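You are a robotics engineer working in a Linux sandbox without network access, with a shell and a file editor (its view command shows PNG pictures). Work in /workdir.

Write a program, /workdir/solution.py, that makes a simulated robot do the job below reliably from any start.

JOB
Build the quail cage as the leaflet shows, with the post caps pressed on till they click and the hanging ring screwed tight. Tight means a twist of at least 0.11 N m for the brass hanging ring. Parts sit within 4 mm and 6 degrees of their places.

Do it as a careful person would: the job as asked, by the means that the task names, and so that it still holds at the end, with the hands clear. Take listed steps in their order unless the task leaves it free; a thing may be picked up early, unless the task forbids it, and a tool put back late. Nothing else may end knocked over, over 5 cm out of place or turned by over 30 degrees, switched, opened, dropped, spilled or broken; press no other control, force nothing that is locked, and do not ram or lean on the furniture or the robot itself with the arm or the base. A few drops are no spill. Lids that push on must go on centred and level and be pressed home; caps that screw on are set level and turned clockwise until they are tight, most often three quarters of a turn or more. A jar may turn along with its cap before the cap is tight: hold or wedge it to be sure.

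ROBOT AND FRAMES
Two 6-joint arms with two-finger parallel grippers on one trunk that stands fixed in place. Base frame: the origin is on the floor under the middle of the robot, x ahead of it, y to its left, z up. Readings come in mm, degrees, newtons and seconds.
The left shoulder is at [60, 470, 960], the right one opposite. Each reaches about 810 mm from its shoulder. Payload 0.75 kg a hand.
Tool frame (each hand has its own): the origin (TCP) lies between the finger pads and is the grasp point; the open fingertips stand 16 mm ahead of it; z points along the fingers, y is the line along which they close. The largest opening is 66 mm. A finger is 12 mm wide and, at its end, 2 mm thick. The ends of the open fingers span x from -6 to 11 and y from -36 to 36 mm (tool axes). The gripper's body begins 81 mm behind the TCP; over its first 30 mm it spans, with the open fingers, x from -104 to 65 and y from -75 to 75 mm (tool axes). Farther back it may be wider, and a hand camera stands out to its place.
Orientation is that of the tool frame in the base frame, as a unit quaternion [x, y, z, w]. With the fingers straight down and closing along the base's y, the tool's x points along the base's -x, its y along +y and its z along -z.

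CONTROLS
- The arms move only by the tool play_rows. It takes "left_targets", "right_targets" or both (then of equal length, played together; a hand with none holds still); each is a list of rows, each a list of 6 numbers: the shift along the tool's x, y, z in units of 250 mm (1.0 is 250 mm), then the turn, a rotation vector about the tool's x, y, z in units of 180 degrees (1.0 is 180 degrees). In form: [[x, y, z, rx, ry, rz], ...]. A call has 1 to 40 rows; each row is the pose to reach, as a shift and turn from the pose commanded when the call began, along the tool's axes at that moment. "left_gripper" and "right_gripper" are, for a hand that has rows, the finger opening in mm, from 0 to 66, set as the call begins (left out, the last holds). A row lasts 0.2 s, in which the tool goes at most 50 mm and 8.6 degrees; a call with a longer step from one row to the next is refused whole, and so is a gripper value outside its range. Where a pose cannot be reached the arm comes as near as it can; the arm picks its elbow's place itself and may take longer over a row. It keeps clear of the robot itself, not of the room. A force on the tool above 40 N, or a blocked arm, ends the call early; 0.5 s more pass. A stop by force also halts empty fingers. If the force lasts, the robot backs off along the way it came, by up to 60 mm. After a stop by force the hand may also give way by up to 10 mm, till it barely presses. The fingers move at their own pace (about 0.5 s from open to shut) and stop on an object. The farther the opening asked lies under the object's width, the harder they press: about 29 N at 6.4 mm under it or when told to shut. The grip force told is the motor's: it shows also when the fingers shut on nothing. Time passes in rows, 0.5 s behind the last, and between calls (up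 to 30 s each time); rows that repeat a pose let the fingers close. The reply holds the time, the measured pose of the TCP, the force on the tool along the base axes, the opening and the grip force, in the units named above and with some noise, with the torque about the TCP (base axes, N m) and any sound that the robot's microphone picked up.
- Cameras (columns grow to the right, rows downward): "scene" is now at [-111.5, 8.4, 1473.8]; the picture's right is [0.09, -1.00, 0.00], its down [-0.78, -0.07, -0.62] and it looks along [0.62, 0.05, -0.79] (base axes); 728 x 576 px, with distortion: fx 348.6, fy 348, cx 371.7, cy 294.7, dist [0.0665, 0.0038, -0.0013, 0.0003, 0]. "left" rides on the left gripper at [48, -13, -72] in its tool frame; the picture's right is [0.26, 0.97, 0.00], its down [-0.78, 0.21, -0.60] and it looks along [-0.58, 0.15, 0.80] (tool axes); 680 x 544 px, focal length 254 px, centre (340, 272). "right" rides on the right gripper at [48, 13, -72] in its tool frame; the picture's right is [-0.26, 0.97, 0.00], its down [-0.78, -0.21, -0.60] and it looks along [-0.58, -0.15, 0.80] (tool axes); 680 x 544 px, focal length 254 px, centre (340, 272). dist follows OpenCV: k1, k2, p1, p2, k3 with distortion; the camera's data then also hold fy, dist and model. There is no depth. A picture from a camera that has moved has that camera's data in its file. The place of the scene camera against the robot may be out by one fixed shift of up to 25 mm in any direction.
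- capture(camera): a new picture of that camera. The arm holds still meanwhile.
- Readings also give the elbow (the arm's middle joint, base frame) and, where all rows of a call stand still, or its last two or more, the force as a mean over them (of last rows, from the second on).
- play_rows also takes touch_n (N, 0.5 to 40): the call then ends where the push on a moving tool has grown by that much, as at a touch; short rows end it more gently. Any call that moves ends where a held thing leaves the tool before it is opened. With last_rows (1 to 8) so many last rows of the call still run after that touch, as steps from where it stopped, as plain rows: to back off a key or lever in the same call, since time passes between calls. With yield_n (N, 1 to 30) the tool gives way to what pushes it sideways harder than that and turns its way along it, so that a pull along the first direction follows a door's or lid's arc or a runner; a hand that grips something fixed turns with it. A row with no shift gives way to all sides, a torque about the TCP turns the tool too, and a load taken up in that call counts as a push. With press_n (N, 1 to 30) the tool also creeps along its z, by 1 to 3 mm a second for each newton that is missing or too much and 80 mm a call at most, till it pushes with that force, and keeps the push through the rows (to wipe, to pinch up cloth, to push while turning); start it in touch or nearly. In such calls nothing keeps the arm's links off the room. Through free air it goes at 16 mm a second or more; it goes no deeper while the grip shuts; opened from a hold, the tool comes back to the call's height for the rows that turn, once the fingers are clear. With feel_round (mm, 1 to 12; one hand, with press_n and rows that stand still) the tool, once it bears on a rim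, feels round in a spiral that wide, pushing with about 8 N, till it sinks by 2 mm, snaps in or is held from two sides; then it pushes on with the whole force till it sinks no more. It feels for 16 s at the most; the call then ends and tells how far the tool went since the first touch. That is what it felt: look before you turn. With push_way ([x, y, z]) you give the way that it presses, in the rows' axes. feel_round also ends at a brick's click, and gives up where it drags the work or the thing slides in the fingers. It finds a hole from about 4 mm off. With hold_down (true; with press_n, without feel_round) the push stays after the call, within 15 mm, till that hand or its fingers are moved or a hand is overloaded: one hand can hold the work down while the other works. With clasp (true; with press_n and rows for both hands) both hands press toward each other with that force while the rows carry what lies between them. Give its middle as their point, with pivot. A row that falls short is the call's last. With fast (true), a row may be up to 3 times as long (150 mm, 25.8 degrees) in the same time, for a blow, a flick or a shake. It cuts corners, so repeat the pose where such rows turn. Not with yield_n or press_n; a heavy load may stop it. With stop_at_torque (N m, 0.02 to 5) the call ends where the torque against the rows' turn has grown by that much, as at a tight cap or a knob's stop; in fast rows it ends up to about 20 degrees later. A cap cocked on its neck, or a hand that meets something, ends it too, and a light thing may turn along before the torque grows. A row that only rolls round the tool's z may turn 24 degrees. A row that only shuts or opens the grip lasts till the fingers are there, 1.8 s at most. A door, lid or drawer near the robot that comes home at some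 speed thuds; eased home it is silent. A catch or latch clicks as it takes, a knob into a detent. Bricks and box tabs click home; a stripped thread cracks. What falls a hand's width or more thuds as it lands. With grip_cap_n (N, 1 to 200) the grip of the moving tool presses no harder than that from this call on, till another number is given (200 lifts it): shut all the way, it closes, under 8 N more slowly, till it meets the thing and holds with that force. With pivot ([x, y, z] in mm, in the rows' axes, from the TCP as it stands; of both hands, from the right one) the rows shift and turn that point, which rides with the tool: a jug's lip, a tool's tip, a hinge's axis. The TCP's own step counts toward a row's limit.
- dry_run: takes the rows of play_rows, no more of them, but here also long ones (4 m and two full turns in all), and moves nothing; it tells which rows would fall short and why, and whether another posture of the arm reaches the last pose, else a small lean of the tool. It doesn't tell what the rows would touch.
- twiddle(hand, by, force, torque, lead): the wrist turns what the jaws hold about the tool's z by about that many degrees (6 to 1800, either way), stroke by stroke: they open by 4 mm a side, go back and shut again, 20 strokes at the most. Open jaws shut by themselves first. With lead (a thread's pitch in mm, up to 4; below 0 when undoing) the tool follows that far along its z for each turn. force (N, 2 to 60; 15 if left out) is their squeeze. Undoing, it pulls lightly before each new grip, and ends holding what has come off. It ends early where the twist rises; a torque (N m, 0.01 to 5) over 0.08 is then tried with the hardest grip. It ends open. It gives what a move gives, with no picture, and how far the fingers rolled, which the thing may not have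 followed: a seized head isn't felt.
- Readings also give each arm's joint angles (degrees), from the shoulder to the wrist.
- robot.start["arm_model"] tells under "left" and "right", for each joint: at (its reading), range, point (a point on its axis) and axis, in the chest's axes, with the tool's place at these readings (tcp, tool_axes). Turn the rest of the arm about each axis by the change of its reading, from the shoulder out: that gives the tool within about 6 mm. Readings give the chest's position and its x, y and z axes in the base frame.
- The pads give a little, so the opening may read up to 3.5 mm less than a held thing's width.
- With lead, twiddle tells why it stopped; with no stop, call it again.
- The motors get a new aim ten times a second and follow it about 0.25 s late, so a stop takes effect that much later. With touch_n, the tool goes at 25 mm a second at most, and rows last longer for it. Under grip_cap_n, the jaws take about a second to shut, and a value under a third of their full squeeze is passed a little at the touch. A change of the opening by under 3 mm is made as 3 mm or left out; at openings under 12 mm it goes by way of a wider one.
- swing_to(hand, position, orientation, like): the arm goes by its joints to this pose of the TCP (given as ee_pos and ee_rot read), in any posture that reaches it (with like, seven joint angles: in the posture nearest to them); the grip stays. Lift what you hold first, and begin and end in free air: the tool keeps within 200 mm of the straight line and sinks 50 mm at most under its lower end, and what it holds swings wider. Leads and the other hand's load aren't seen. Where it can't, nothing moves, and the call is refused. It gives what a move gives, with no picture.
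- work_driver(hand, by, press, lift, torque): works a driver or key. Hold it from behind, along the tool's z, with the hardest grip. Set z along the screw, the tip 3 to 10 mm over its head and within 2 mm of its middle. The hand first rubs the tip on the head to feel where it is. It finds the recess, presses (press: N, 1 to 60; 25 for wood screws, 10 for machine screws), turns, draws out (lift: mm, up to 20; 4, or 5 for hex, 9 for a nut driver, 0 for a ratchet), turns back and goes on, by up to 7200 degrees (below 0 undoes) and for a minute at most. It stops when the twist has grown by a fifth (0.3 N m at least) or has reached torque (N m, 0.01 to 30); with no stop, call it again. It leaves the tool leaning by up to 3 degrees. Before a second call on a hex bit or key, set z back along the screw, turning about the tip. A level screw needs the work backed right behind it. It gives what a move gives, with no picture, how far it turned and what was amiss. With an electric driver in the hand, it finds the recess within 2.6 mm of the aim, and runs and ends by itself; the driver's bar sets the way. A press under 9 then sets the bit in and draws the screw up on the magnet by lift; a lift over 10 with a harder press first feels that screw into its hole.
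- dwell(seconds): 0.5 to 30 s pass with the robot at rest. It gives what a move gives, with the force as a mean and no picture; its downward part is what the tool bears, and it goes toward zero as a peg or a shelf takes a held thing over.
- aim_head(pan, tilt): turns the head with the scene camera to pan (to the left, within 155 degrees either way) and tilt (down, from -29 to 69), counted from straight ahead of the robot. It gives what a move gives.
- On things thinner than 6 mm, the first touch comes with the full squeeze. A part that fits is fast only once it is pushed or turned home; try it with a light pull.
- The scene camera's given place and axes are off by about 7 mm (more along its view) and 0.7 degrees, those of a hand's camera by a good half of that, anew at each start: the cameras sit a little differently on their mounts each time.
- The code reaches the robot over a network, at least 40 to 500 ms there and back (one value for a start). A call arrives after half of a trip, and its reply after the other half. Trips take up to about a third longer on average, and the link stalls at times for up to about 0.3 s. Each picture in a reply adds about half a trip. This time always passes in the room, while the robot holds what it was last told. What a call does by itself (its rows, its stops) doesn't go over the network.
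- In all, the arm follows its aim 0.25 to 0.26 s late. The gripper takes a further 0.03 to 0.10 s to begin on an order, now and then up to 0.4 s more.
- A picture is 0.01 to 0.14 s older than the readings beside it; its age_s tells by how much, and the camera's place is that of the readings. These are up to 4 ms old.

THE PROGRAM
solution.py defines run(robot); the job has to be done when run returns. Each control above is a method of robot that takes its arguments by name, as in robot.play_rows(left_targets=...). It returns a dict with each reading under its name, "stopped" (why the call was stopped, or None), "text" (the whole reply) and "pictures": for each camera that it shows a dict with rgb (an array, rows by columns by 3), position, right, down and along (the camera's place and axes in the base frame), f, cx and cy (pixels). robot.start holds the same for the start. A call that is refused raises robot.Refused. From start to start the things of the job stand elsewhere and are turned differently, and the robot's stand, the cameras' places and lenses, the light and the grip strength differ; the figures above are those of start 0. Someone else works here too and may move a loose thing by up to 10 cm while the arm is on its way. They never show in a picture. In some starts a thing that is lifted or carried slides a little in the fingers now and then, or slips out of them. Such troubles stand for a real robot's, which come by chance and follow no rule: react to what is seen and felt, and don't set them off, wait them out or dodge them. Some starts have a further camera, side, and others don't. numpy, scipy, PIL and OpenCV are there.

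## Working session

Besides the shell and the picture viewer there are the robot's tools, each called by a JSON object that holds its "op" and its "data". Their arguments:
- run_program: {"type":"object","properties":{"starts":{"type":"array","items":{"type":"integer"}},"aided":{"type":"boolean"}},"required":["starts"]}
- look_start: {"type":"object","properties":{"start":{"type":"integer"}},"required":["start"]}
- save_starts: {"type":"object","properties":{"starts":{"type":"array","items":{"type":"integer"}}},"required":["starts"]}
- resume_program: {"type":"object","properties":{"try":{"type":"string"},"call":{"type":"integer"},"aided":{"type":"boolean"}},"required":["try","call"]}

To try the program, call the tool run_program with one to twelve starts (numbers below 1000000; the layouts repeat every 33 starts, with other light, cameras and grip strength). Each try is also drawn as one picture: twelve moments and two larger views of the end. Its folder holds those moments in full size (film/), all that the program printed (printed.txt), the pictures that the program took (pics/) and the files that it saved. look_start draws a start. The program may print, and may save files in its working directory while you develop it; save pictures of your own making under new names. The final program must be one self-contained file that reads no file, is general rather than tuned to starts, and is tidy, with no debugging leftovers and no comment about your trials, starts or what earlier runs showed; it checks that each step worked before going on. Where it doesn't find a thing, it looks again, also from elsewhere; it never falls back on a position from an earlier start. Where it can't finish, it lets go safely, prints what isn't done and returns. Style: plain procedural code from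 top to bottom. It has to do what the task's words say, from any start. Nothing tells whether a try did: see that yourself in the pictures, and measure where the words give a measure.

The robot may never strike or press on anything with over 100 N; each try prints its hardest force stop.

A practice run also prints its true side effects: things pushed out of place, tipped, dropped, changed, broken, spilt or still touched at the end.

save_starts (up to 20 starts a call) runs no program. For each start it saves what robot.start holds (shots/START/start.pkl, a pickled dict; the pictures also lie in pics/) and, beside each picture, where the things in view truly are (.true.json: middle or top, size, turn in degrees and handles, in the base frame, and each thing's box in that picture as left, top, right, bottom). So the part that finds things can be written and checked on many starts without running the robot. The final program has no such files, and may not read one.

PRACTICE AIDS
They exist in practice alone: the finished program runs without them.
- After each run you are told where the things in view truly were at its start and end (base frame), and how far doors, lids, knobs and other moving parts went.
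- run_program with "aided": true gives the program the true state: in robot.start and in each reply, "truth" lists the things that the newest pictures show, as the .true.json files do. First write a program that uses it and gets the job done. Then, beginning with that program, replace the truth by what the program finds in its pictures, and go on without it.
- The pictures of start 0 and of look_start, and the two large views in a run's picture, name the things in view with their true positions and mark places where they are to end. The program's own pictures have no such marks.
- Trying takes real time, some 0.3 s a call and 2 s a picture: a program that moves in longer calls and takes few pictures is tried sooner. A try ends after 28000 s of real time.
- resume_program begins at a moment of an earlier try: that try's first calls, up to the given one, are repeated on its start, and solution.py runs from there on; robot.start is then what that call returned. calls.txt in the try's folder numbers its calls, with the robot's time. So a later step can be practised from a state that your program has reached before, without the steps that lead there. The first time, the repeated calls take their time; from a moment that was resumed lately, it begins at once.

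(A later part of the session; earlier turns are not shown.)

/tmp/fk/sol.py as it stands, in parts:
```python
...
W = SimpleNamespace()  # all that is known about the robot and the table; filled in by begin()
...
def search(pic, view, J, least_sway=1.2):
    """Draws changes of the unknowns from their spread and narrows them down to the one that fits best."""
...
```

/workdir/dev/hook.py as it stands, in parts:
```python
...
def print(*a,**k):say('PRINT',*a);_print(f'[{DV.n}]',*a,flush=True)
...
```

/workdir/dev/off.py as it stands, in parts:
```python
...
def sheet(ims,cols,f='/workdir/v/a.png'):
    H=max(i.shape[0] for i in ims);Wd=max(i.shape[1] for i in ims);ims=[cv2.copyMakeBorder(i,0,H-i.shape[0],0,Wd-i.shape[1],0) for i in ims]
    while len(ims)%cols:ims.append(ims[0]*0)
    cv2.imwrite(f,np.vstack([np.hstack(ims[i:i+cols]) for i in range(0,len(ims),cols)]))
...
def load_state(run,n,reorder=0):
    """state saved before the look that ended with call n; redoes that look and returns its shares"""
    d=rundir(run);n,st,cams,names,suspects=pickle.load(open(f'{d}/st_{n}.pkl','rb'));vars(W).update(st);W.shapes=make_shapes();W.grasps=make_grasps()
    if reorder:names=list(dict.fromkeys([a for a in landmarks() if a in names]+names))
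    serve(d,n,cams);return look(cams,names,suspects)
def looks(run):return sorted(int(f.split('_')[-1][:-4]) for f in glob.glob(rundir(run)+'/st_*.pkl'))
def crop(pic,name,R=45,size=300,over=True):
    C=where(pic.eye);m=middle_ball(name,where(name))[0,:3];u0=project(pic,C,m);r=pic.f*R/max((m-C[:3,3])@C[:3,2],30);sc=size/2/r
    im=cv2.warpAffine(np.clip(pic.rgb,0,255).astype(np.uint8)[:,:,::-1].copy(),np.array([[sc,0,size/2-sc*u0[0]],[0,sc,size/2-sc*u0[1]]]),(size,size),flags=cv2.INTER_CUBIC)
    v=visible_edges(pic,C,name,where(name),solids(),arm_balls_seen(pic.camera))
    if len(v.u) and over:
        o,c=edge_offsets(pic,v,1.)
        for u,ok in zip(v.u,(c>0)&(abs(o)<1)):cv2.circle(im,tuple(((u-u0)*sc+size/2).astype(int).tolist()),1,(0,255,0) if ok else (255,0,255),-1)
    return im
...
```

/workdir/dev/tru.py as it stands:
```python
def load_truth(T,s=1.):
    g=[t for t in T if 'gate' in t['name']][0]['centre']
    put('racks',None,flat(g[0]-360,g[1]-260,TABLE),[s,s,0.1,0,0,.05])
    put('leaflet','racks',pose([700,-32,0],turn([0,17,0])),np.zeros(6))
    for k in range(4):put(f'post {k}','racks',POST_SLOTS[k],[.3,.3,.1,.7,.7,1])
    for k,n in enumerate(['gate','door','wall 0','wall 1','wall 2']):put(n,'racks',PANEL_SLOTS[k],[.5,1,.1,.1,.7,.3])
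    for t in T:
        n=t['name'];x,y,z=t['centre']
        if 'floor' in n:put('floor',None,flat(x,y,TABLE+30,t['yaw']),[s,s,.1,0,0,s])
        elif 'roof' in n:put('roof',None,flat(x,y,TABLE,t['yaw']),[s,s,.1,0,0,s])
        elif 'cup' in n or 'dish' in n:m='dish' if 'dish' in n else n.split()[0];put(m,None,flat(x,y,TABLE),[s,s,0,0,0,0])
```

```bash
cd /workdir && ls runs | tail -20; for d in runs/022*; do echo $d; done | head -20; cat dev/lg.py dev/sl.py; cat dev/off.py
```

```text
020_start57
020_start59
020_start60
020_start61
020_start62
020_start63
020_start65
021_start7
022_start0
022_start11
022_start12
022_start15
022_start24
022_start25
022_start26
022_start29
022_start3
022_start5
022_start7
022_start9
runs/022_start0
runs/022_start11
runs/022_start12
runs/022_start15
runs/022_start24
runs/022_start25
runs/022_start26
runs/022_start29
runs/022_start3
runs/022_start5
runs/022_start7
runs/022_start9
import sys,re,glob,numpy as np
run,a,b=sys.argv[1],int(sys.argv[2]),int(sys.argv[3]);mv='m' in sys.argv[4:];out=[]
for l in open(glob.glob(f'/workdir/runs/{run}')[0]+'/log.txt'):
    m=re.match(r'\[(\d+) \d+s\] *(.*)',l)
    if not m or not a<=int(m[1])<=b:continue
    t=re.sub(r' +',' ',m[2]).replace('[ ','[').replace(' ]',']')
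    if re.match(r'[lr] \[',t) and not mv or t.startswith(('anchor','plan')) and 'p' not in sys.argv[4:] and not mv:continue
    if t.startswith('fingers') and not mv and not t.startswith('fingers 0'):continue
    if t.startswith('est-true'):
        E=[(n,np.array(list(map(float,v.split()))),tt) for n,v,tt in re.findall(r'(\w+(?: \d)?)\[(.*?)\](t\S+)',t[9:])];f=[e for e in E if e[0]=='floor']
        out[-1]+=' |'+(f' F{f[0][1][:2]}' if f else '')+''.join(f' {n}{(v-(f[0][1] if f else 0)).round(1)}{tt}' for k,(n,v,tt) in enumerate(E) if n!='floor' and(k==len(E)-1 or abs(v-(f[0][1] if f else 0)).max()>2.5));out[-1]=re.sub(r' +',' ',out[-1]);continue
    if t.startswith('look'):t=re.sub(r'racks=\d+ ','',t[5:]).replace('post','p').replace('floor','f').replace('wall','w')
    if t.startswith('CK'):t=t.split(' wall ')[0] if 'place wall' not in t else t
    out.append(m[1]+' '+t[:230])
print('\n'.join(out))
import sys,re,glob,numpy as np
for d in sorted(glob.glob('runs/'+sys.argv[1])):
    out=[];held=None
    for l in open(d+'/log.txt'):
        m=re.match(r'\[(\d+) \d+s\] *(.*)',l)
        if not m:continue
        t=m[2]
        if t.startswith('fingers 0'):held=True
        elif t.startswith('fingers'):held=False
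        if t.startswith('look'):
            for n,v in re.findall(r'([a-z]+(?: \d)?):\[(.*?)\]',t)[-1:]:
                v=np.array(list(map(float,v.split())))
                if held and n!='floor' and 'floor:' not in t and (np.linalg.norm(v[:3])>4.5 or np.linalg.norm(v[3:])>5):out.append(f"{m[1]}{t.split()[1]} {n} {v[2]:.0f}z {np.linalg.norm(v[:2]):.0f}xy {np.linalg.norm(v[3:]):.0f}d")
    print(d[5:],'; '.join(out)[:520])
# offline helpers on top of the real core
import sys,glob,json,pickle,os,time
os.environ['OMP_NUM_THREADS']='1'
for f in sorted(glob.glob('/workdir/src/*.py')): exec(compile(open(f).read(),f,'exec'))
np.set_printoptions(precision=2,suppress=True,linewidth=200)
def loadpic(f):
    d=json.load(open(f[:-4]+'.json'));d['rgb']=cv2.imread(f)[:,:,::-1].copy();return d
def truth(st):
    T={}
    for f in sorted(glob.glob(f'/workdir/shots/{st}/pics/*.true.json')):
        for t in json.load(open(f))['things']:T[t['name'],tuple(t['centre'])]=t
    return list(T.values())
def overlay(pic,names=None,sc=1):
    im=cv2.resize(np.clip(pic.rgb,0,255).astype(np.uint8)[:,:,::-1],None,fx=sc,fy=sc,interpolation=cv2.INTER_CUBIC);C=where(pic.eye);w=solids();b=arm_balls_seen(pic.camera)
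    for n in names or [n for n in W.bodies if known(n)]:
        v=visible_edges(pic,C,n,where(n),w,b)
        if not len(v.u):continue
        o,c=edge_offsets(pic,v,1.)
        for p,ok in zip(v.u,(c>0)&(abs(o)<1)):cv2.circle(im,tuple(int(a) for a in np.rint((p+.5)*sc-.5)),1 if sc>1 else 0,(0,255,0) if ok else (255,0,255),-1)
    cs=cv2.findContours(cv2.resize(pic.hidden.astype(np.uint8),None,fx=sc,fy=sc),cv2.RETR_LIST,cv2.CHAIN_APPROX_NONE)[0];cv2.drawContours(im,cs,-1,(0,255,255),1)
    return im
def sheet(ims,cols,f='/workdir/v/a.png'):
    H=max(i.shape[0] for i in ims);Wd=max(i.shape[1] for i in ims);ims=[cv2.copyMakeBorder(i,0,H-i.shape[0],0,Wd-i.shape[1],0) for i in ims]
    while len(ims)%cols:ims.append(ims[0]*0)
    cv2.imwrite(f,np.vstack([np.hstack(ims[i:i+cols]) for i in range(0,len(ims),cols)]))
def rectify(pic,C,o,ax,ay,xr,yr,sc=6,grid=10):
    xs=np.arange(xr[0],xr[1],1/sc);ys=np.arange(yr[1],yr[0],-1/sc);X,Y=np.meshgrid(xs,ys)
    u=project(pic,C,np.array(o)+X[...,None]*np.array(ax)+Y[...,None]*np.array(ay)).astype(np.float32)
    im=np.clip(cv2.remap(pic.rgb,u,None,cv2.INTER_CUBIC)*1.25,0,255).astype(np.uint8)[:,:,::-1].copy();g=im.copy()
    for x in range(-(-xr[0]//grid)*grid,xr[1],grid):k=int(round((x-xr[0])*sc));cv2.line(g,(k,0),(k,9999),(0,255,0),1);cv2.putText(im,str(x),(k+1,10),0,.35,(0,255,255));cv2.putText(g,str(x),(k+1,10),0,.35,(0,255,255))
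    for y in range(-(-yr[0]//grid)*grid,yr[1],grid):k=int(round((yr[1]-y)*sc));cv2.line(g,(0,k),(9999,k),(0,255,0),1);cv2.putText(im,str(y),(0,k-1),0,.35,(0,255,255));cv2.putText(g,str(y),(0,k-1),0,.35,(0,255,255))
    return cv2.addWeighted(im,.7,g,.3,0)
def from_truth(st):
    begin(SimpleNamespace(start=pickle.load(open(f'/workdir/shots/{st}/start.pkl','rb'))));T=truth(st);load_truth(T,.3);return T
def feed(f,opening=66):
    h=f.split('_')[-1][:-4];d=loadpic(f);q=backward(h,camera_pose(d)@inv(W.arm[h].mount));note_joints(h,q);W.arm[h].opening=opening
    o=OTHER[h];W.arm[o].q=np.array([-30,-30,100,0,90,0.])
    return develop(h,d)
exec(open('/workdir/dev/tru.py').read())
def rundir(run):return glob.glob(f'/workdir/runs/{run}')[0] if glob.glob(f'/workdir/runs/{run}') else glob.glob(f'/workdir/runs/{run}*')[0]
def picfiles(d):
    caps=[int(l.split()[0]) for l in open(d+'/calls.txt') if 'capture' in l];fs=[f for f in sorted(glob.glob(d+'/pics/*.png'),key=lambda f:int(f.split('/')[-1].split('_')[0])) if '/000_' not in f]
    return dict(zip(caps[::-1],fs[::-1]))
def serve(d,n,cams):
    F=picfiles(d);P={c:loadpic(F[n-len(cams)+1+i]) for i,c in enumerate(cams)}
    W.robot=SimpleNamespace(capture=lambda camera:dict(pictures=P))
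def load_ck(run,n=None):
    d=rundir(run);n=n or max(int(f.split('_')[-1][:-4]) for f in glob.glob(d+'/ck_*.pkl'))
    vars(W).update(pickle.load(open(f'{d}/ck_{n}.pkl','rb'))[1]);W.shapes=make_shapes();W.grasps=make_grasps();W.pics=[]
def load_state(run,n,reorder=0):
    """state saved before the look that ended with call n; redoes that look and returns its shares"""
    d=rundir(run);n,st,cams,names,suspects=pickle.load(open(f'{d}/st_{n}.pkl','rb'));vars(W).update(st);W.shapes=make_shapes();W.grasps=make_grasps()
    if reorder:names=list(dict.fromkeys([a for a in landmarks() if a in names]+names))
    serve(d,n,cams);return look(cams,names,suspects)
def looks(run):return sorted(int(f.split('_')[-1][:-4]) for f in glob.glob(rundir(run)+'/st_*.pkl'))
def crop(pic,name,R=45,size=300,over=True):
    C=where(pic.eye);m=middle_ball(name,where(name))[0,:3];u0=project(pic,C,m);r=pic.f*R/max((m-C[:3,3])@C[:3,2],30);sc=size/2/r
    im=cv2.warpAffine(np.clip(pic.rgb,0,255).astype(np.uint8)[:,:,::-1].copy(),np.array([[sc,0,size/2-sc*u0[0]],[0,sc,size/2-sc*u0[1]]]),(size,size),flags=cv2.INTER_CUBIC)
    v=visible_edges(pic,C,name,where(name),solids(),arm_balls_seen(pic.camera))
    if len(v.u) and over:
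        o,c=edge_offsets(pic,v,1.)
        for u,ok in zip(v.u,(c>0)&(abs(o)<1)):cv2.circle(im,tuple(((u-u0)*sc+size/2).astype(int).tolist()),1,(0,255,0) if ok else (255,0,255),-1)
    return im
def load_fk(L,n=None):
    d=f'/tmp/fk/{L}';n=n or max(int(f.split('_')[-1][:-4]) for f in glob.glob(d+'/ck_*.pkl'))
    vars(W).update(pickle.load(open(f'{d}/ck_{n}.pkl','rb'))[1]);W.shapes=make_shapes();W.grasps=make_grasps();W.pics=[]
```

```bash
cd /workdir && for s in 11 25 12 0; do echo == $s; grep -n "roll\|STOPPED\|SOUND\|fingers\|lowered" runs/022_start$s/log.txt | tail -34 | cut -d: -f2- | sed 's/  */ /g; s/{.stop_at_torque.: 0.17}/T/; s/STOPPED play_rows//' | cut -c1-150 | grep -v "fingers 52"; done; tail -12 runs/022_start11/calls.txt | cut -c1-200
```

```text
== 11
[851 1266s] fingers 33.5 33.8 0.1
[863 1283s] SOUND ['heard: snap']
[877 1308s] fingers 0 32.8 32.8
[886 1326s] lowered to -0.6
[887 1327s] fingers 46.2 45.7 0.2
[901 1348s] fingers 0 22.7 33.2
[921 1376s] lowered to 2.9
[924 1390s] roll (160.0, 5) T True q5 -160 [-0.5 -1.5 0. ] [-0.25, -0.05, 0.04] [-8.7, 11.4, -4.0]
[926 1397s] roll (-20.0, 8) {} True q5 20 [ 1.3 0.1 -0.7] [-0.14, -0.04, -0.02] [-2.9, 4.7, -1.1]
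[927 1399s] fingers 0 21.2 33.1
[928 1407s] roll (160.0, 5) T True q5 -160 [-1.4 0.2 -0.7] [0.22, 0.1, 0.08] [0.2, -1.4, 3.3]
[930 1414s] roll (-20.0, 8) {} True q5 20 [ 0.4 0.2 -0.1] [-0.26, -0.17, -0.03] [-5.2, 8.7, -2.9]
[931 1415s] fingers 0 21.2 32.8
[932 1423s] roll (160.0, 5) T True q5 -160 [ 0.3 -0.4 -0.5] [0.08, 0.05, 0.04] [0.7, -0.8, 4.4]
[934 1430s] roll (-20.0, 8) {} True q5 20 [ 0. -0. -0.4] [-0.2, -0.17, 0.0] [-4.6, 7.2, -3.2]
[935 1431s] fingers 0 21.2 33.3
[936 1440s] roll (160.0, 5) T True q5 -160 [-0.4 0.2 -0.5] [-0.11, 0.09, 0.07] [-2.2, 2.9, -0.6]
[938 1446s] roll (-20.0, 8) {} True q5 20 [ 0.5 -0.5 0.1] [0.3, 0.13, 0.01] [4.8, -7.9, 4.3]
[939 1447s] fingers 0 21.2 32.9
[940 1456s] roll (160.0, 5) T True q5 -160 [-1.2 0.2 -0.4] [-0.24, -0.25, 0.0] [-6.1, 6.5, 0.6]
[942 1462s] roll (-20.0, 8) {} True q5 19 [-0.2 -0.9 0.3] [0.11, 0.05, 0.0] [1.9, -3.1, 2.4]
[943 1464s] fingers 0 21.2 32.7
[944 1464s]  stopped in row 15 (left hand): the torque grew by the amount asked; the commanded pose is now the measured one
[944 1468s] roll (160.0, 5) T False q5 -49 [-0.5 0. -0.1] [-0.27, -0.27, -0.07] [-3.3, 4.5, 0.3]
[945 1468s]  stopped in row 4 (left hand): the torque grew by the amount asked; the commanded pose is now the measured one
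[945 1469s] roll (160.0, 4) T False q5 -55 [-0.5 0.3 0.2] [-0.26, -0.25, -0.09] [-4.4, 5.4, -0.9]
[946 1470s] fingers 36.6 36.4 0.0
[951 1476s] fingers 50.4 50.4 0.0
[953 1482s] fingers 64.4 64.4 0.1
== 25
[678 990s] fingers 33.5 34.0 0.0
[691 1008s] SOUND ['heard: snap']
[702 1027s] fingers 0 20.2 25.8
[719 1050s] lowered to 0.0
[720 1051s] fingers 33.5 33.2 0.0
[734 1072s] SOUND ['heard: snap']
[747 1096s] fingers 0 27.5 26.7
[754 1105s] lowered to 0.4
[755 1106s] fingers 41.54826935044536 40.5 0.1
[768 1125s] fingers 0 20.5 26.0
[776 1135s] lowered to 0.1
[777 1136s] fingers 33.5 33.5 0.0
[788 1150s] fingers 0 20.2 26.5
[807 1176s] lowered to -0.7
[808 1177s] fingers 33.5 33.2 0.0
[820 1192s] SOUND ['heard: snap']
[835 1217s] fingers 0 22.5 26.0
[843 1228s] lowered to -1.1
[844 1230s] fingers 40.29369765494938 40.5 0.0
[854 1243s] fingers 0 23.2 25.7
[861 1252s] lowered to -1.1
[862 1254s] fingers 36.6 36.2 0.2
[872 1267s] fingers 0 32.8 25.6
[882 1285s] lowered to 0.7
[883 1286s] fingers 46.2 45.8 0.1
[897 1311s] fingers 0 21.0 26.4
[913 1330s] lowered to 2.5
[915 1331s]  stopped in row 38 (left hand): the torque grew by the amount asked; the commanded pose is now the measured one
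[915 1341s] roll (160.0, 5) T False q5 -52 [-2.1 -1.7 -0.9] [0.0, 0.01, -0.11] [1.1, -1.9, 1.2]
[916 1341s]  stopped in row 3 (left hand): the torque grew by the amount asked; the commanded pose is now the measured one
[916 1342s] roll (160.0, 4) T False q5 -57 [-0.2 -0.4 -0.1] [0.02, -0.06, -0.14] [1.6, -2.1, 0.1]
[917 1344s] fingers 36.6 36.8 0.0
[922 1349s] fingers 50.8 50.8 0.0
[924 1354s] fingers 64.8 64.8 0.1
== 12
[600 1042s] fingers 33.5 33.8 0.1
[614 1064s] SOUND ['heard: snap']
[629 1098s] fingers 0 20.1 33.0
[647 1129s] lowered to 0.5
[648 1130s] fingers 33.5 33.2 0.1
[666 1160s] SOUND ['heard: snap']
[678 1186s] fingers 0 20.1 33.1
[695 1218s] lowered to -1.2
[696 1219s] fingers 33.5 33.2 0.1
[715 1250s] SOUND ['heard: snap']
[728 1275s] fingers 0 20.1 32.4
[735 1286s] lowered to -0.1
[736 1287s] fingers 33.5 33.2 0.1
[749 1315s] fingers 0 20.1 32.8
[767 1343s] lowered to -0.5
[768 1345s] fingers 33.5 33.2 0.1
[778 1359s] SOUND ['heard: snap']
[791 1387s] fingers 0 23.2 32.8
[799 1402s] lowered to -1.0
[800 1404s] fingers 36.6 36.3 0.1
[815 1430s] fingers 0 32.5 32.9
[824 1450s] lowered to -0.5
[825 1452s] fingers 46.2 45.6 0.1
[841 1480s] fingers 0 22.6 32.8
[859 1508s] lowered to 2.2
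[862 1523s] roll (160.0, 5) T True q5 -160 [-3.6 0. -2.1] [0.11, -0.06, 0.08] [1.0, -0.9, 7.7]
[864 1530s] roll (-20.0, 8) {} True q5 20 [-1.2 0.5 -3.5] [0.22, 0.14, -0.04] [-0.7, 0.1, 2.5]
[865 1532s] fingers 0 25.4 33.0
[866 1532s]  stopped in row 4 (left hand): the torque grew by the amount asked; the commanded pose is now the measured one
[866 1533s] roll (160.0, 5) T False q5 10 [ 1. -0.3 0.2] [-0.23, -0.22, -0.05] [-3.2, 4.5, -4.9]
[867 1533s]  stopped in row 5 (left hand): the torque grew by the amount asked; the commanded pose is now the measured one
[867 1536s] roll (160.0, 4) T False q5 -5 [ 0.1 -0.3 0.2] [-0.11, -0.21, -0.05] [-3.7, 4.5, -5.0]
[868 1537s] fingers 36.6 36.3 0.0
== 0
[966 1553s] roll (-20.0, 8) {} True q5 20 [ 0. -0.1 -0.2] [-0.03, -0.06, -0.03] [1.5, -0.3, 1.2]
[967 1554s] fingers 0 21.1 29.0
[968 1563s] roll (160.0, 5) T True q5 -160 [-0.6 0.2 -0.3] [-0.06, -0.16, 0.05] [-5.5, 8.2, 0.8]
[970 1570s] roll (-20.0, 8) {} True q5 20 [ 0.4 -0.3 0.3] [0.14, 0.04, -0.04] [-1.6, 2.2, 0.6]
[971 1572s] fingers 0 21.1 28.5
[972 1580s] roll (160.0, 5) T True q5 -160 [-0.2 -0.1 -0.5] [0.01, -0.07, 0.04] [-3.7, 4.4, -0.3]
[974 1587s] roll (-20.0, 8) {} True q5 20 [ 0.7 -0.5 -0.2] [-0.06, -0.12, -0.06] [1.0, -1.8, 0.0]
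[975 1589s] fingers 0 21.1 29.2
[976 1597s] roll (160.0, 5) T True q5 -160 [-0.4 0.5 -0.4] [0.01, 0.12, 0.08] [-2.0, 1.8, -1.0]
[978 1604s] roll (-20.0, 8) {} True q5 20 [ 0.4 -0.9 -0.1] [0.01, -0.06, -0.01] [3.1, -4.2, 2.5]
[979 1605s] fingers 0 21.1 28.6
[980 1614s] roll (160.0, 5) T True q5 -160 [-0.5 0.3 -0.2] [-0.08, -0.19, 0.06] [-1.5, 2.7, 0.1]
[982 1620s] roll (-20.0, 8) {} True q5 20 [ 0.5 -0.3 -0.2] [-0.16, -0.19, 0.01] [-2.8, 3.3, -1.9]
[983 1622s] fingers 0 21.2 29.0
[984 1630s] roll (160.0, 5) T True q5 -160 [-0.5 0.1 -0.4] [0.36, 0.27, 0.04] [6.6, -8.8, 10.8]
[986 1638s] roll (-20.0, 8) {} True q5 20 [ 0.7 0.1 -0.2] [-0.15, -0.04, -0.03] [-3.3, 4.2, -2.4]
[987 1640s] fingers 0 21.2 29.0
[988 1640s]  stopped in row 38 (left hand): the torque grew by the amount asked; the commanded pose is now the measured one
[988 1649s] roll (160.0, 5) T False q5 -159 [-0.8 -0.1 -0.7] [-0.28, -0.27, 0.06] [-5.4, 7.2, -0.2]
[989 1650s] roll (160.0, 4) T True q5 -159 [-0.2 0.2 0.1] [-0.29, -0.28, 0.18] [-4.5, 6.0, -0.4]
[991 1657s] roll (-20.0, 8) {} True q5 20 [ 0.6 -0.4 0.1] [-0.22, -0.26, -0.03] [-4.2, 6.8, -2.7]
[992 1658s] fingers 0 21.2 28.0
[993 1658s]  stopped in row 3 (left hand): the torque grew by the amount asked; the commanded pose is now the measured one
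[993 1660s] roll (160.0, 5) T False q5 12 [-0.1 0.2 0. ] [-0.31, -0.19, -0.04] [-4.0, 6.1, -0.9]
[994 1660s]  stopped in row 3 (left hand): the torque grew by the amount asked; the commanded pose is now the measured one
[994 1661s] roll (160.0, 4) T False q5 9 [-0.3 0.2 -0. ] [-0.29, -0.15, -0.06] [-3.6, 7.3, -0.3]
[995 1663s] fingers 36.6 36.4 0.1
[1136 2000s] PRINT STOPPED AS not found: ring
943 1463.5 s play_rows
944 1468.0 s play_rows
945 1469.3 s play_rows
946 1470.5 s play_rows
947 1472.6 s play_rows
948 1473.4 s swing_to
949 1473.5 s capture
950 1473.7 s capture
951 1475.9 s play_rows
952 1480.4 s play_rows
953 1481.6 s play_rows
954 1485.7 s play_rows
```

```bash
cd /workdir && for s in 11 25 12 0; do echo == $s; ls runs/022_start$s | grep -v "^o_\|^st_\|^ck_"; tail -30 runs/022_start$s/printed.txt | cut -c1-260 | tail -8; done; python3 dev/lg.py 022_start25 897 925 m | cut -c1-200
```

```text
== 11
calls.txt
film
film.png
log.pkl
log.txt
pics
printed.txt
solution.py
[22] Trying again: the dish is not where it was
[954] FINISHED
== 25
calls.txt
film
film.png
log.pkl
log.txt
pics
printed.txt
solution.py
[925] FINISHED
== 12
calls.txt
film
film.png
log.pkl
log.txt
pics
printed.txt
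solution.py
[66] Trying again: the cap 0 is not where it was
[888] FINISHED
== 0
calls.txt
film
film.png
log.pkl
log.txt
pics
printed.txt
solution.py
[196] Trying again: the left arm was stopped: stopped in row 6 (left hand): the held thing left the tool; the commanded pose is now the measured one
[795] Trying again: the cap 3 is not where it was
[805] Trying again: the cap 3 is not where it was
[1040] Trying again: not found: ring
[1072] Trying again: not found: ring
[1102] Trying again: not found: ring
[1136] STOPPED AS not found: ring
[1140] FINISHED
897 fingers 0 21.0 26.4
898 l [504.7 436. 786.4] err [-0.2 0.4 -1.2 0.1 -0.1 -0.1] F [0.0, 0.4, -6.8] c
899 l ring=60 ring:[-0.1 -0.6 0.6 -0.3 2.8 -0.8]
901 l [342.8 95.4 1018.3] err [1.7 0.2 1.2 -0.2 -0.4 0.2] F [-1.2, 1.8, 1.2] 
903 try slid ring [-0.1 -0.4 2.1 1.5 -0.2 0.1]
903 rl roof=86 f=61 ring=83 roof:[2.3 -0.3 -0.3 0.1 0.1 -0.1] ring:[2.1 0.3 1.6 1.8 -0.4 -0.]
904 l [345.3 95.9 1010.9] err [-0.3 -0.2 -1.3 -0. 0.1 -0.1] F [10.4, -15.2, 4.4] 
906 try slid ring [-0.3 -0.9 0.4 0.1 0. -0.]
906 rl roof=94 f=53 ring=95
907 l [345.6 96.6 1008.6] err [0.2 -0. 0.9 0.1 0. -0.1] F [10.1, -13.5, 4.8] 
908 l [345.6 96.6 1005.1] err [0.2 0.1 1.2 0. -0. -0.1] F [9.8, -14.0, 4.6] 
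909 l [345.6 96.6 1001.6] err [-0.1 0.1 -0.1 -0. -0. -0.1] F [9.7, -14.1, 4.4] c
910 l [345.6 96.6 998.1] err [-0.7 -0.3 -3.3 0. 0.2 -0.2] F [-4.2, 6.4, 1.6] c
911 l [345.6 96.6 994.6] err [-0.8 -0. 0.1 -0.2 -0.1 -0.] F [10.4, -14.1, 4.1] c
912 l [345.6 96.6 992.1] err [-0.8 0.1 2.6 -0.2 -0.1 -0.] F [-3.9, 3.2, 5.6] c
913 l [345.6 96.6 989.6] err [0.2 -0.7 4.5 -0.5 -0.4 0.] F [3.7, -6.9, 15.3] c
913 lowered to 2.5
914 l [345.6 96.6 991.1] err [-0.7 0.5 1.5 -0.2 -0.1 -0.1] F [1.4, -3.0, 7.9] c
915 STOPPED play_rows stopped in row 38 (left hand): the torque grew by the amount asked; the commanded pose is now the measured one
915 roll (160.0, 5) {'stop_at_torque': 0.17} False q5 -52 [-2.1 -1.7 -0.9] [0.0, 0.01, -0.11] [1.1, -1.9, 1.2]
916 STOPPED play_rows stopped in row 3 (left hand): the torque grew by the amount asked; the commanded pose is now the measured one
916 roll (160.0, 4) {'stop_at_torque': 0.17} False q5 -57 [-0.2 -0.4 -0.1] [0.02, -0.06, -0.14] [1.6, -2.1, 0.1]
917 fingers 36.6 36.8 0.0
918 l [342.2 94.4 1036.6] err [0.4 -0.1 5.6 -0.7 -0.5 0.4] F [-8.3, 11.4, -7.0] c
919 anchor left [-0.02 0.31 -0.02 -0.01 -0.03 0.]
921 try slid ring [0.1 0.4 2.1 -2.2 -1.6 -6.9]
921 rl roof=97 f=55 ring=67 ring:[-0.7 0.2 2.2 -2.2 -1.5 -7.2]
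921 sits ring True [1.7 2.1]
922 fingers 50.8 50.8 0.0
923 l [330. 470. 1080.] err [0.4 0. -0.6 -0. -0.1 -0.1] F [8.5, -0.1, 6.1] 
924 fingers 64.8 64.8 0.1
925 r [330. -470. 1080.] err [-1. -0.1 -2.7 0.8 -0.1 -0.1] F [7.4, -0.1, 6.2] 
925 PRINT FINISHED
925 CK end
```

```bash
cd /workdir && grep -H "held thing left\|slipped out" runs/0{1[5-9],2}*/log.txt | grep -v PRINT | cut -c1-60 | while IFS=: read f rest; do n=$(echo $rest | sed 's/\[\([0-9]*\) .*/\1/'); echo $f $n $(awk -v n=$n -F'[][ ]' '$2<=n && /plan /{l=$0} END{print l}' $f | cut -c1-110); done; python3 dev/sl.py '022*' | cut -c1-330
```

```text
runs/022_start0/log.txt 196 [185 321s] plan yellow ('left', 1.09, 'tilt', 0, 'w', 42.0, array([ 0., 0., 24.]), 'drop', 0)
runs/022_start24/log.txt 687 [643 877s] plan cap 1 ('right', 0.7, 'tilt', 48, 'w', 20.5, array([ 0., 0., 12.]), 'drop', 0)
runs/022_start7/log.txt 537 [529 841s] plan gate ('left', 3.18, 'tilt', 10, 'w', 6, array([ 0., 0., 40.]), 'drop', 48)
runs/022_start9/log.txt 167 [154 265s] plan blue ('left', 1.15, 'tilt', 0, 'w', 42.0, array([ 0., 0., 24.]), 'drop', 0)
022_start0 379lr post 3 -17z 1xy 1d; 674rl cap 1 -1z 3xy 6d
022_start11 512rl wall 2 8z 1xy 1d
022_start12 
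022_start15 
022_start24 350l wall 2 1z 5xy 2d; 768r cap 3 3z 9xy 9d; 775lr cap 3 -13z 2xy 25d; 813lr cap 3 -1z 1xy 6d; 905lr cap 3 -1z 0xy 6d; 1029lr cap 3 -1z 2xy 6d
022_start25 
022_start26 
022_start29 58l cap 1 5z 4xy 1d
022_start3 467rl wall 0 -4z 2xy 0d; 470rl wall 0 4z 4xy 1d; 516rl gate -1z 5xy 1d; 558rl door 11z 10xy 7d; 561rl door -8z 15xy 13d; 574rl door 8z 40xy 30d; 577l door 0z 5xy 4d; 587rl door 5z 12xy 3d; 590rl door 5z 17xy 14d; 610rl door -5z 7xy 5d; 795lr roof 0z 5xy 7d; 826lr roof -0z 6xy 5d; 969lr roof -0z 6xy 5d
022_start5 325r post 3 -13z 1xy 1d; 366rl wall 0 0z 28xy 12d
022_start7 435l wall 2 -2z 5xy 2d; 443rl wall 2 -3z 6xy 1d; 446rl wall 2 12z 2xy 1d; 456rl wall 2 -10z 2xy 1d; 640lr roof -4z 3xy 3d; 645lr roof 4z 3xy 1d; 669lr roof 1z 9xy 9d; 814lr roof 2z 4xy 3d; 846r roof 1z 4xy 3d
022_start9 
```

```bash
cd /workdir && python3 dev/lg.py 022_start24 686 790 p | cut -c1-170 | head -60
```

```text
686 pressed 24 [-1.9 3.8 -7.9 0.8 0.4 -0.3] [-6.8, 7.2, 13.7] 14.0 clicks 0
687 STOPPED play_rows stopped in row 3 (left hand): the held thing left the tool; the commanded pose is now the measured one
687 pressed 30 [-3.4 6.7 -25.4 2.4 1.6 -0.1] [5.4, -5.1, 4.6] 12.0 clicks 0
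688 MOVED domed cage roof [388.0, 90.0, 945.0] 1.0 [391.0, 84.0, 947.0] 1.0
688 SOUND ['heard: pop']
688 pressed 0 [1.3 0.4 -24.3 -0.2 -0. -0.1] [14.6, -12.1, 7.8] 12.4 clicks 0
689 MOVED domed cage roof [391.0, 84.0, 947.0] 1.0 [388.0, 91.0, 945.0] 1.0
689 SOUND ['heard: snap']
690 anchor left [0.02 0.34 -0.02 0.01 0.06 0.]
690 CK place_cap
690 plan cap 2 ('right', 0.97, 'tilt', 56, 'w', 20.5, array([0., 0., 12.]), 'drop', 0)
690 plan cap 3 None
690 plan cap 2 ('right', 0.97, 'tilt', 56, 'w', 20.5, array([0., 0., 12.]), 'drop', 0)
694 r cap2=92
696 r cap2=98
703 fingers 0 20.2 32.8
705 r cap2=97
709 try slid cap 2 [-0.2 -0.1 0.1 -0.4 0.3 -0.]
709 lr p0=67 p1=100 roof=66 f=89 cap2=100 dish:[0.4 -1.6 0. -0. 0. -0.2] p 0:[0.7 -1.9 0. -0.1 -0.1 0.2] p 2:[0. -1.8 -0.1 -0.4 0. -0.2] cap 2:[-2.7 -0.6 0.3 -1.4 1.3 0.2
712 try slid cap 2 [0.4 0.1 -0.1 0.2 -0.4 -0.]
712 lr p0=64 p1=98 p3=81 roof=67 f=86 cap2=84
717 lowered to -0.8
720 anchor right [0.02 0.35 0.01 0.3 0.02 -0.2]
722 try slid cap 2 [-0.4 0.1 -1.2 -0.1 -0. 0.]
722 try slid cap 2 [-0. 0.4 -1.1 1.4 -2.5 0.]
722 lr p0=71 p1=100 p3=94 roof=71 f=84 cap2=68
722 sits cap 2 True [0.4 1.2]
722 presser left 0
727 rl p1=77 roof=63 f=91 p 2:[-2. -1.2 -0. -0. 0. -0.7] p 3:[-2. 0.9 0. -0. 0.2 -0.7]
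730 pressed 6 [-0.7 0.5 -2.4 0.1 -0. 0.] [1.9, -3.3, 7.7] 12.5 clicks 0
731 pressed 12 [-0.5 0.4 -3.2 0. 0. -0.1] [1.7, -2.7, 14.1] 13.0 clicks 0
732 pressed 18 [-0.4 0.4 -3.6 -0. -0. -0.] [3.5, -3.3, 16.5] 13.4 clicks 0
733 SOUND ['heard: snap']
733 pressed 24 [-0.4 0.7 -5.1 0.1 0. -0.1] [1.1, -2.5, 18.1] 13.8 clicks 1
734 pressed 0 [-0.2 0.8 -5. -0. 0.1 -0.1] [-1.6, 1.6, 6.2] 14.0 clicks 1
736 anchor left [0.08 0.03 0. -0.11 0.09 0.1]
736 CK place_cap
736 plan cap 3 None
736 plan cap 3 None
736 plan cap 3 None
736 plan cap 3 None
736 plan cap 3 ('right', 4.91, 'tilt', 59, 'w', np.float64(28.40976777413655), array([-0.06, -1.19, 9.29]), 'drop', 0)
738 try slid cap 3 [0.4 -1.1 -0. -0. 0. -6.5]
738 r cap3=51 cap 3:[0.4 -1.1 -0. -0. 0. -6.5]
740 try slid cap 3 [2.1 0.1 0.1 -0. 0. -3.3]
740 try slid cap 3 [3. -0.1 0.1 -0. 0. -6.3]
740 r cap3=48 cap 3:[2.1 0.1 0.1 -0. 0. -3.3]
746 fingers 0 20.0 33.0
748 try slid cap 3 [0. 0. 0. -0. -0. 0.]
748 try slid cap 3 [-0.2 0.1 1.2 -4.5 3.7 -1.1]
748 r cap3=5
751 try slid cap 3 [0. -0. 0. 0. 0. -0.]
751 try slid cap 3 [2.2 -0.8 0.2 2.3 6.2 -1.2]
751 r cap3=15
754 lowered to -0.7
757 anchor right [-0. 0.42 0.1 0.1 0.03 0.]
758 try slid cap 3 [0. 0. 0. 0. 0. 0.]
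758 try slid cap 3 [0.5 1.4 0. 0. 0. 21.9]
758 r cap3=64 cap 3:[-0. 2.1 0. 0. 0. 27.9]
758 plan cap 3 ('right', 0.84, 'tilt', 48, 'w', 20.5, array([0., 0., 12.]), 'drop', 0)
```

```bash
cd /workdir && python3 - <<'E'
import re,glob
for d in sorted(glob.glob('runs/022*')):
    cur=[]
    for l in open(d+'/log.txt'):
        if 'presser' in l: head=l.split('] ')[0].split()[0][1:]+' '+l.split('presser')[1].strip();cur=[]
        m=re.search(r'pressed (\d+) \[(.*?)\] \[(.*?)\] (\S+) clicks (\d)',l)
        if m:
            v=list(map(float,m[2].split()));f=float(m[3].split(',')[2])
            if m[1]!='0':cur.append(f"{m[1]}:({v[0]:.1f},{v[1]:.1f},{v[2]:.1f}|{f:.0f}){'*'*int(m[5])}")
            else:print(d[14:],head,*cur)
E
```

```text
0 688 left 0 6:(0.5,-1.5,6.5|9)*
0 727 left 18 6:(0.6,0.6,-4.1|8) 12:(0.7,0.7,-5.7|12) 18:(0.2,1.5,-6.1|12) 24:(1.0,1.6,-7.0|24) 30:(0.2,2.2,-7.8|26)*
0 781 left 0 6:(1.2,-1.2,5.0|16)*
0 879 right 0 6:(-0.3,1.5,0.9|7) 12:(-0.5,1.5,0.6|12) 18:(-0.7,1.1,0.3|17) 24:(-1.0,0.1,-1.0|12)*
11 678 left 0 6:(0.4,0.3,-0.8|10) 12:(0.4,0.3,-1.3|15) 18:(0.4,0.4,-2.4|15)*
11 725 left 0 6:(-0.4,0.5,-0.9|6) 12:(-0.1,-0.2,3.6|19)*
11 772 right 0 6:(-0.4,0.4,4.1|10)*
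11 855 left 12 6:(-1.4,0.2,-1.7|6)*
12 604 left 0 6:(-1.7,-1.1,-1.8|8) 12:(-1.4,-1.1,-2.3|12) 18:(-1.1,-1.1,-2.9|18) 24:(-1.5,-0.8,-4.5|18)*
12 652 left 18 6:(0.2,1.1,-1.7|4) 12:(0.9,2.1,-3.7|11) 18:(1.0,2.5,-4.1|21) 24:(0.8,3.5,-4.5|15) 30:(1.2,4.4,-5.5|21)*
12 700 left 0 6:(-0.1,-0.0,0.5|6) 12:(0.2,0.1,-0.5|13) 18:(-0.0,-0.2,-1.0|18) 24:(-0.3,-0.3,-1.4|21) 30:(-0.9,0.2,-2.8|21)*
12 772 right 0 6:(0.8,2.1,4.9|11)*
15 613 left 0 6:(-0.1,-1.0,4.0|13)*
15 653 left 12 6:(-2.6,-0.0,-0.9|2)*
15 699 left 0 6:(-0.3,-0.4,-1.1|13) 12:(-0.1,-1.0,-1.5|15) 18:(-0.2,-0.9,-1.6|20) 24:(-0.6,-0.6,-2.1|22)*
15 765 left 0 6:(-1.6,-1.5,4.3|15)*
24 633 left 0 6:(-0.4,-1.0,5.4|11)*
24 673 left 24 6:(-0.8,0.2,-3.3|8) 12:(-0.8,0.9,-4.6|11) 18:(-0.9,1.4,-5.4|18) 24:(-1.9,3.8,-7.9|14) 30:(-3.4,6.7,-25.4|5)
24 722 left 0 6:(-0.7,0.5,-2.4|8) 12:(-0.5,0.4,-3.2|14) 18:(-0.4,0.4,-3.6|16) 24:(-0.4,0.7,-5.1|18)*
25 643 left 0 6:(-0.5,0.4,-2.2|4) 12:(0.1,-0.0,-3.4|16) 18:(0.2,0.2,-4.4|19)*
25 682 left 18 6:(-1.9,2.0,-1.1|8) 12:(-2.2,1.8,-2.8|8) 18:(-1.7,2.3,-4.1|18)*
25 724 left 0 6:(-0.5,0.0,-1.0|9) 12:(-0.3,-0.2,-1.7|14) 18:(-0.7,0.2,-2.7|15)*
25 812 right 0 6:(0.4,1.2,0.2|10) 12:(-0.2,-0.7,-0.8|13)*
```

```bash
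cd /workdir && cat > /tmp/a.py <<'E'
exec(open('dev/off.py').read())
ims=[]
for n in looks('022_start24'):
    if n in (694,696,738,740,758) or 758<n<766:
        r=load_state('022_start24',n);nm=[k for k in r if 'cap' in k][0]
        print(n,r);ims+= [crop(W.pics[-1],nm,30,260,False)]
sheet(ims,4)
E
python3 /tmp/a.py
```

```text
694 {'cap 2': np.float64(0.9166666666666666)}
696 {'cap 2': np.float64(0.9782608695652174)}
738 {'cap 3': np.float64(0.509090909090909)}
740 {'cap 3': np.float64(0.4827586206896552)}
758 {'cap 3': np.float64(0.639344262295082)}
761 {'cap 3': np.float64(0.6949152542372882)}
763 {'cap 3': np.float64(0.5645161290322581)}
```

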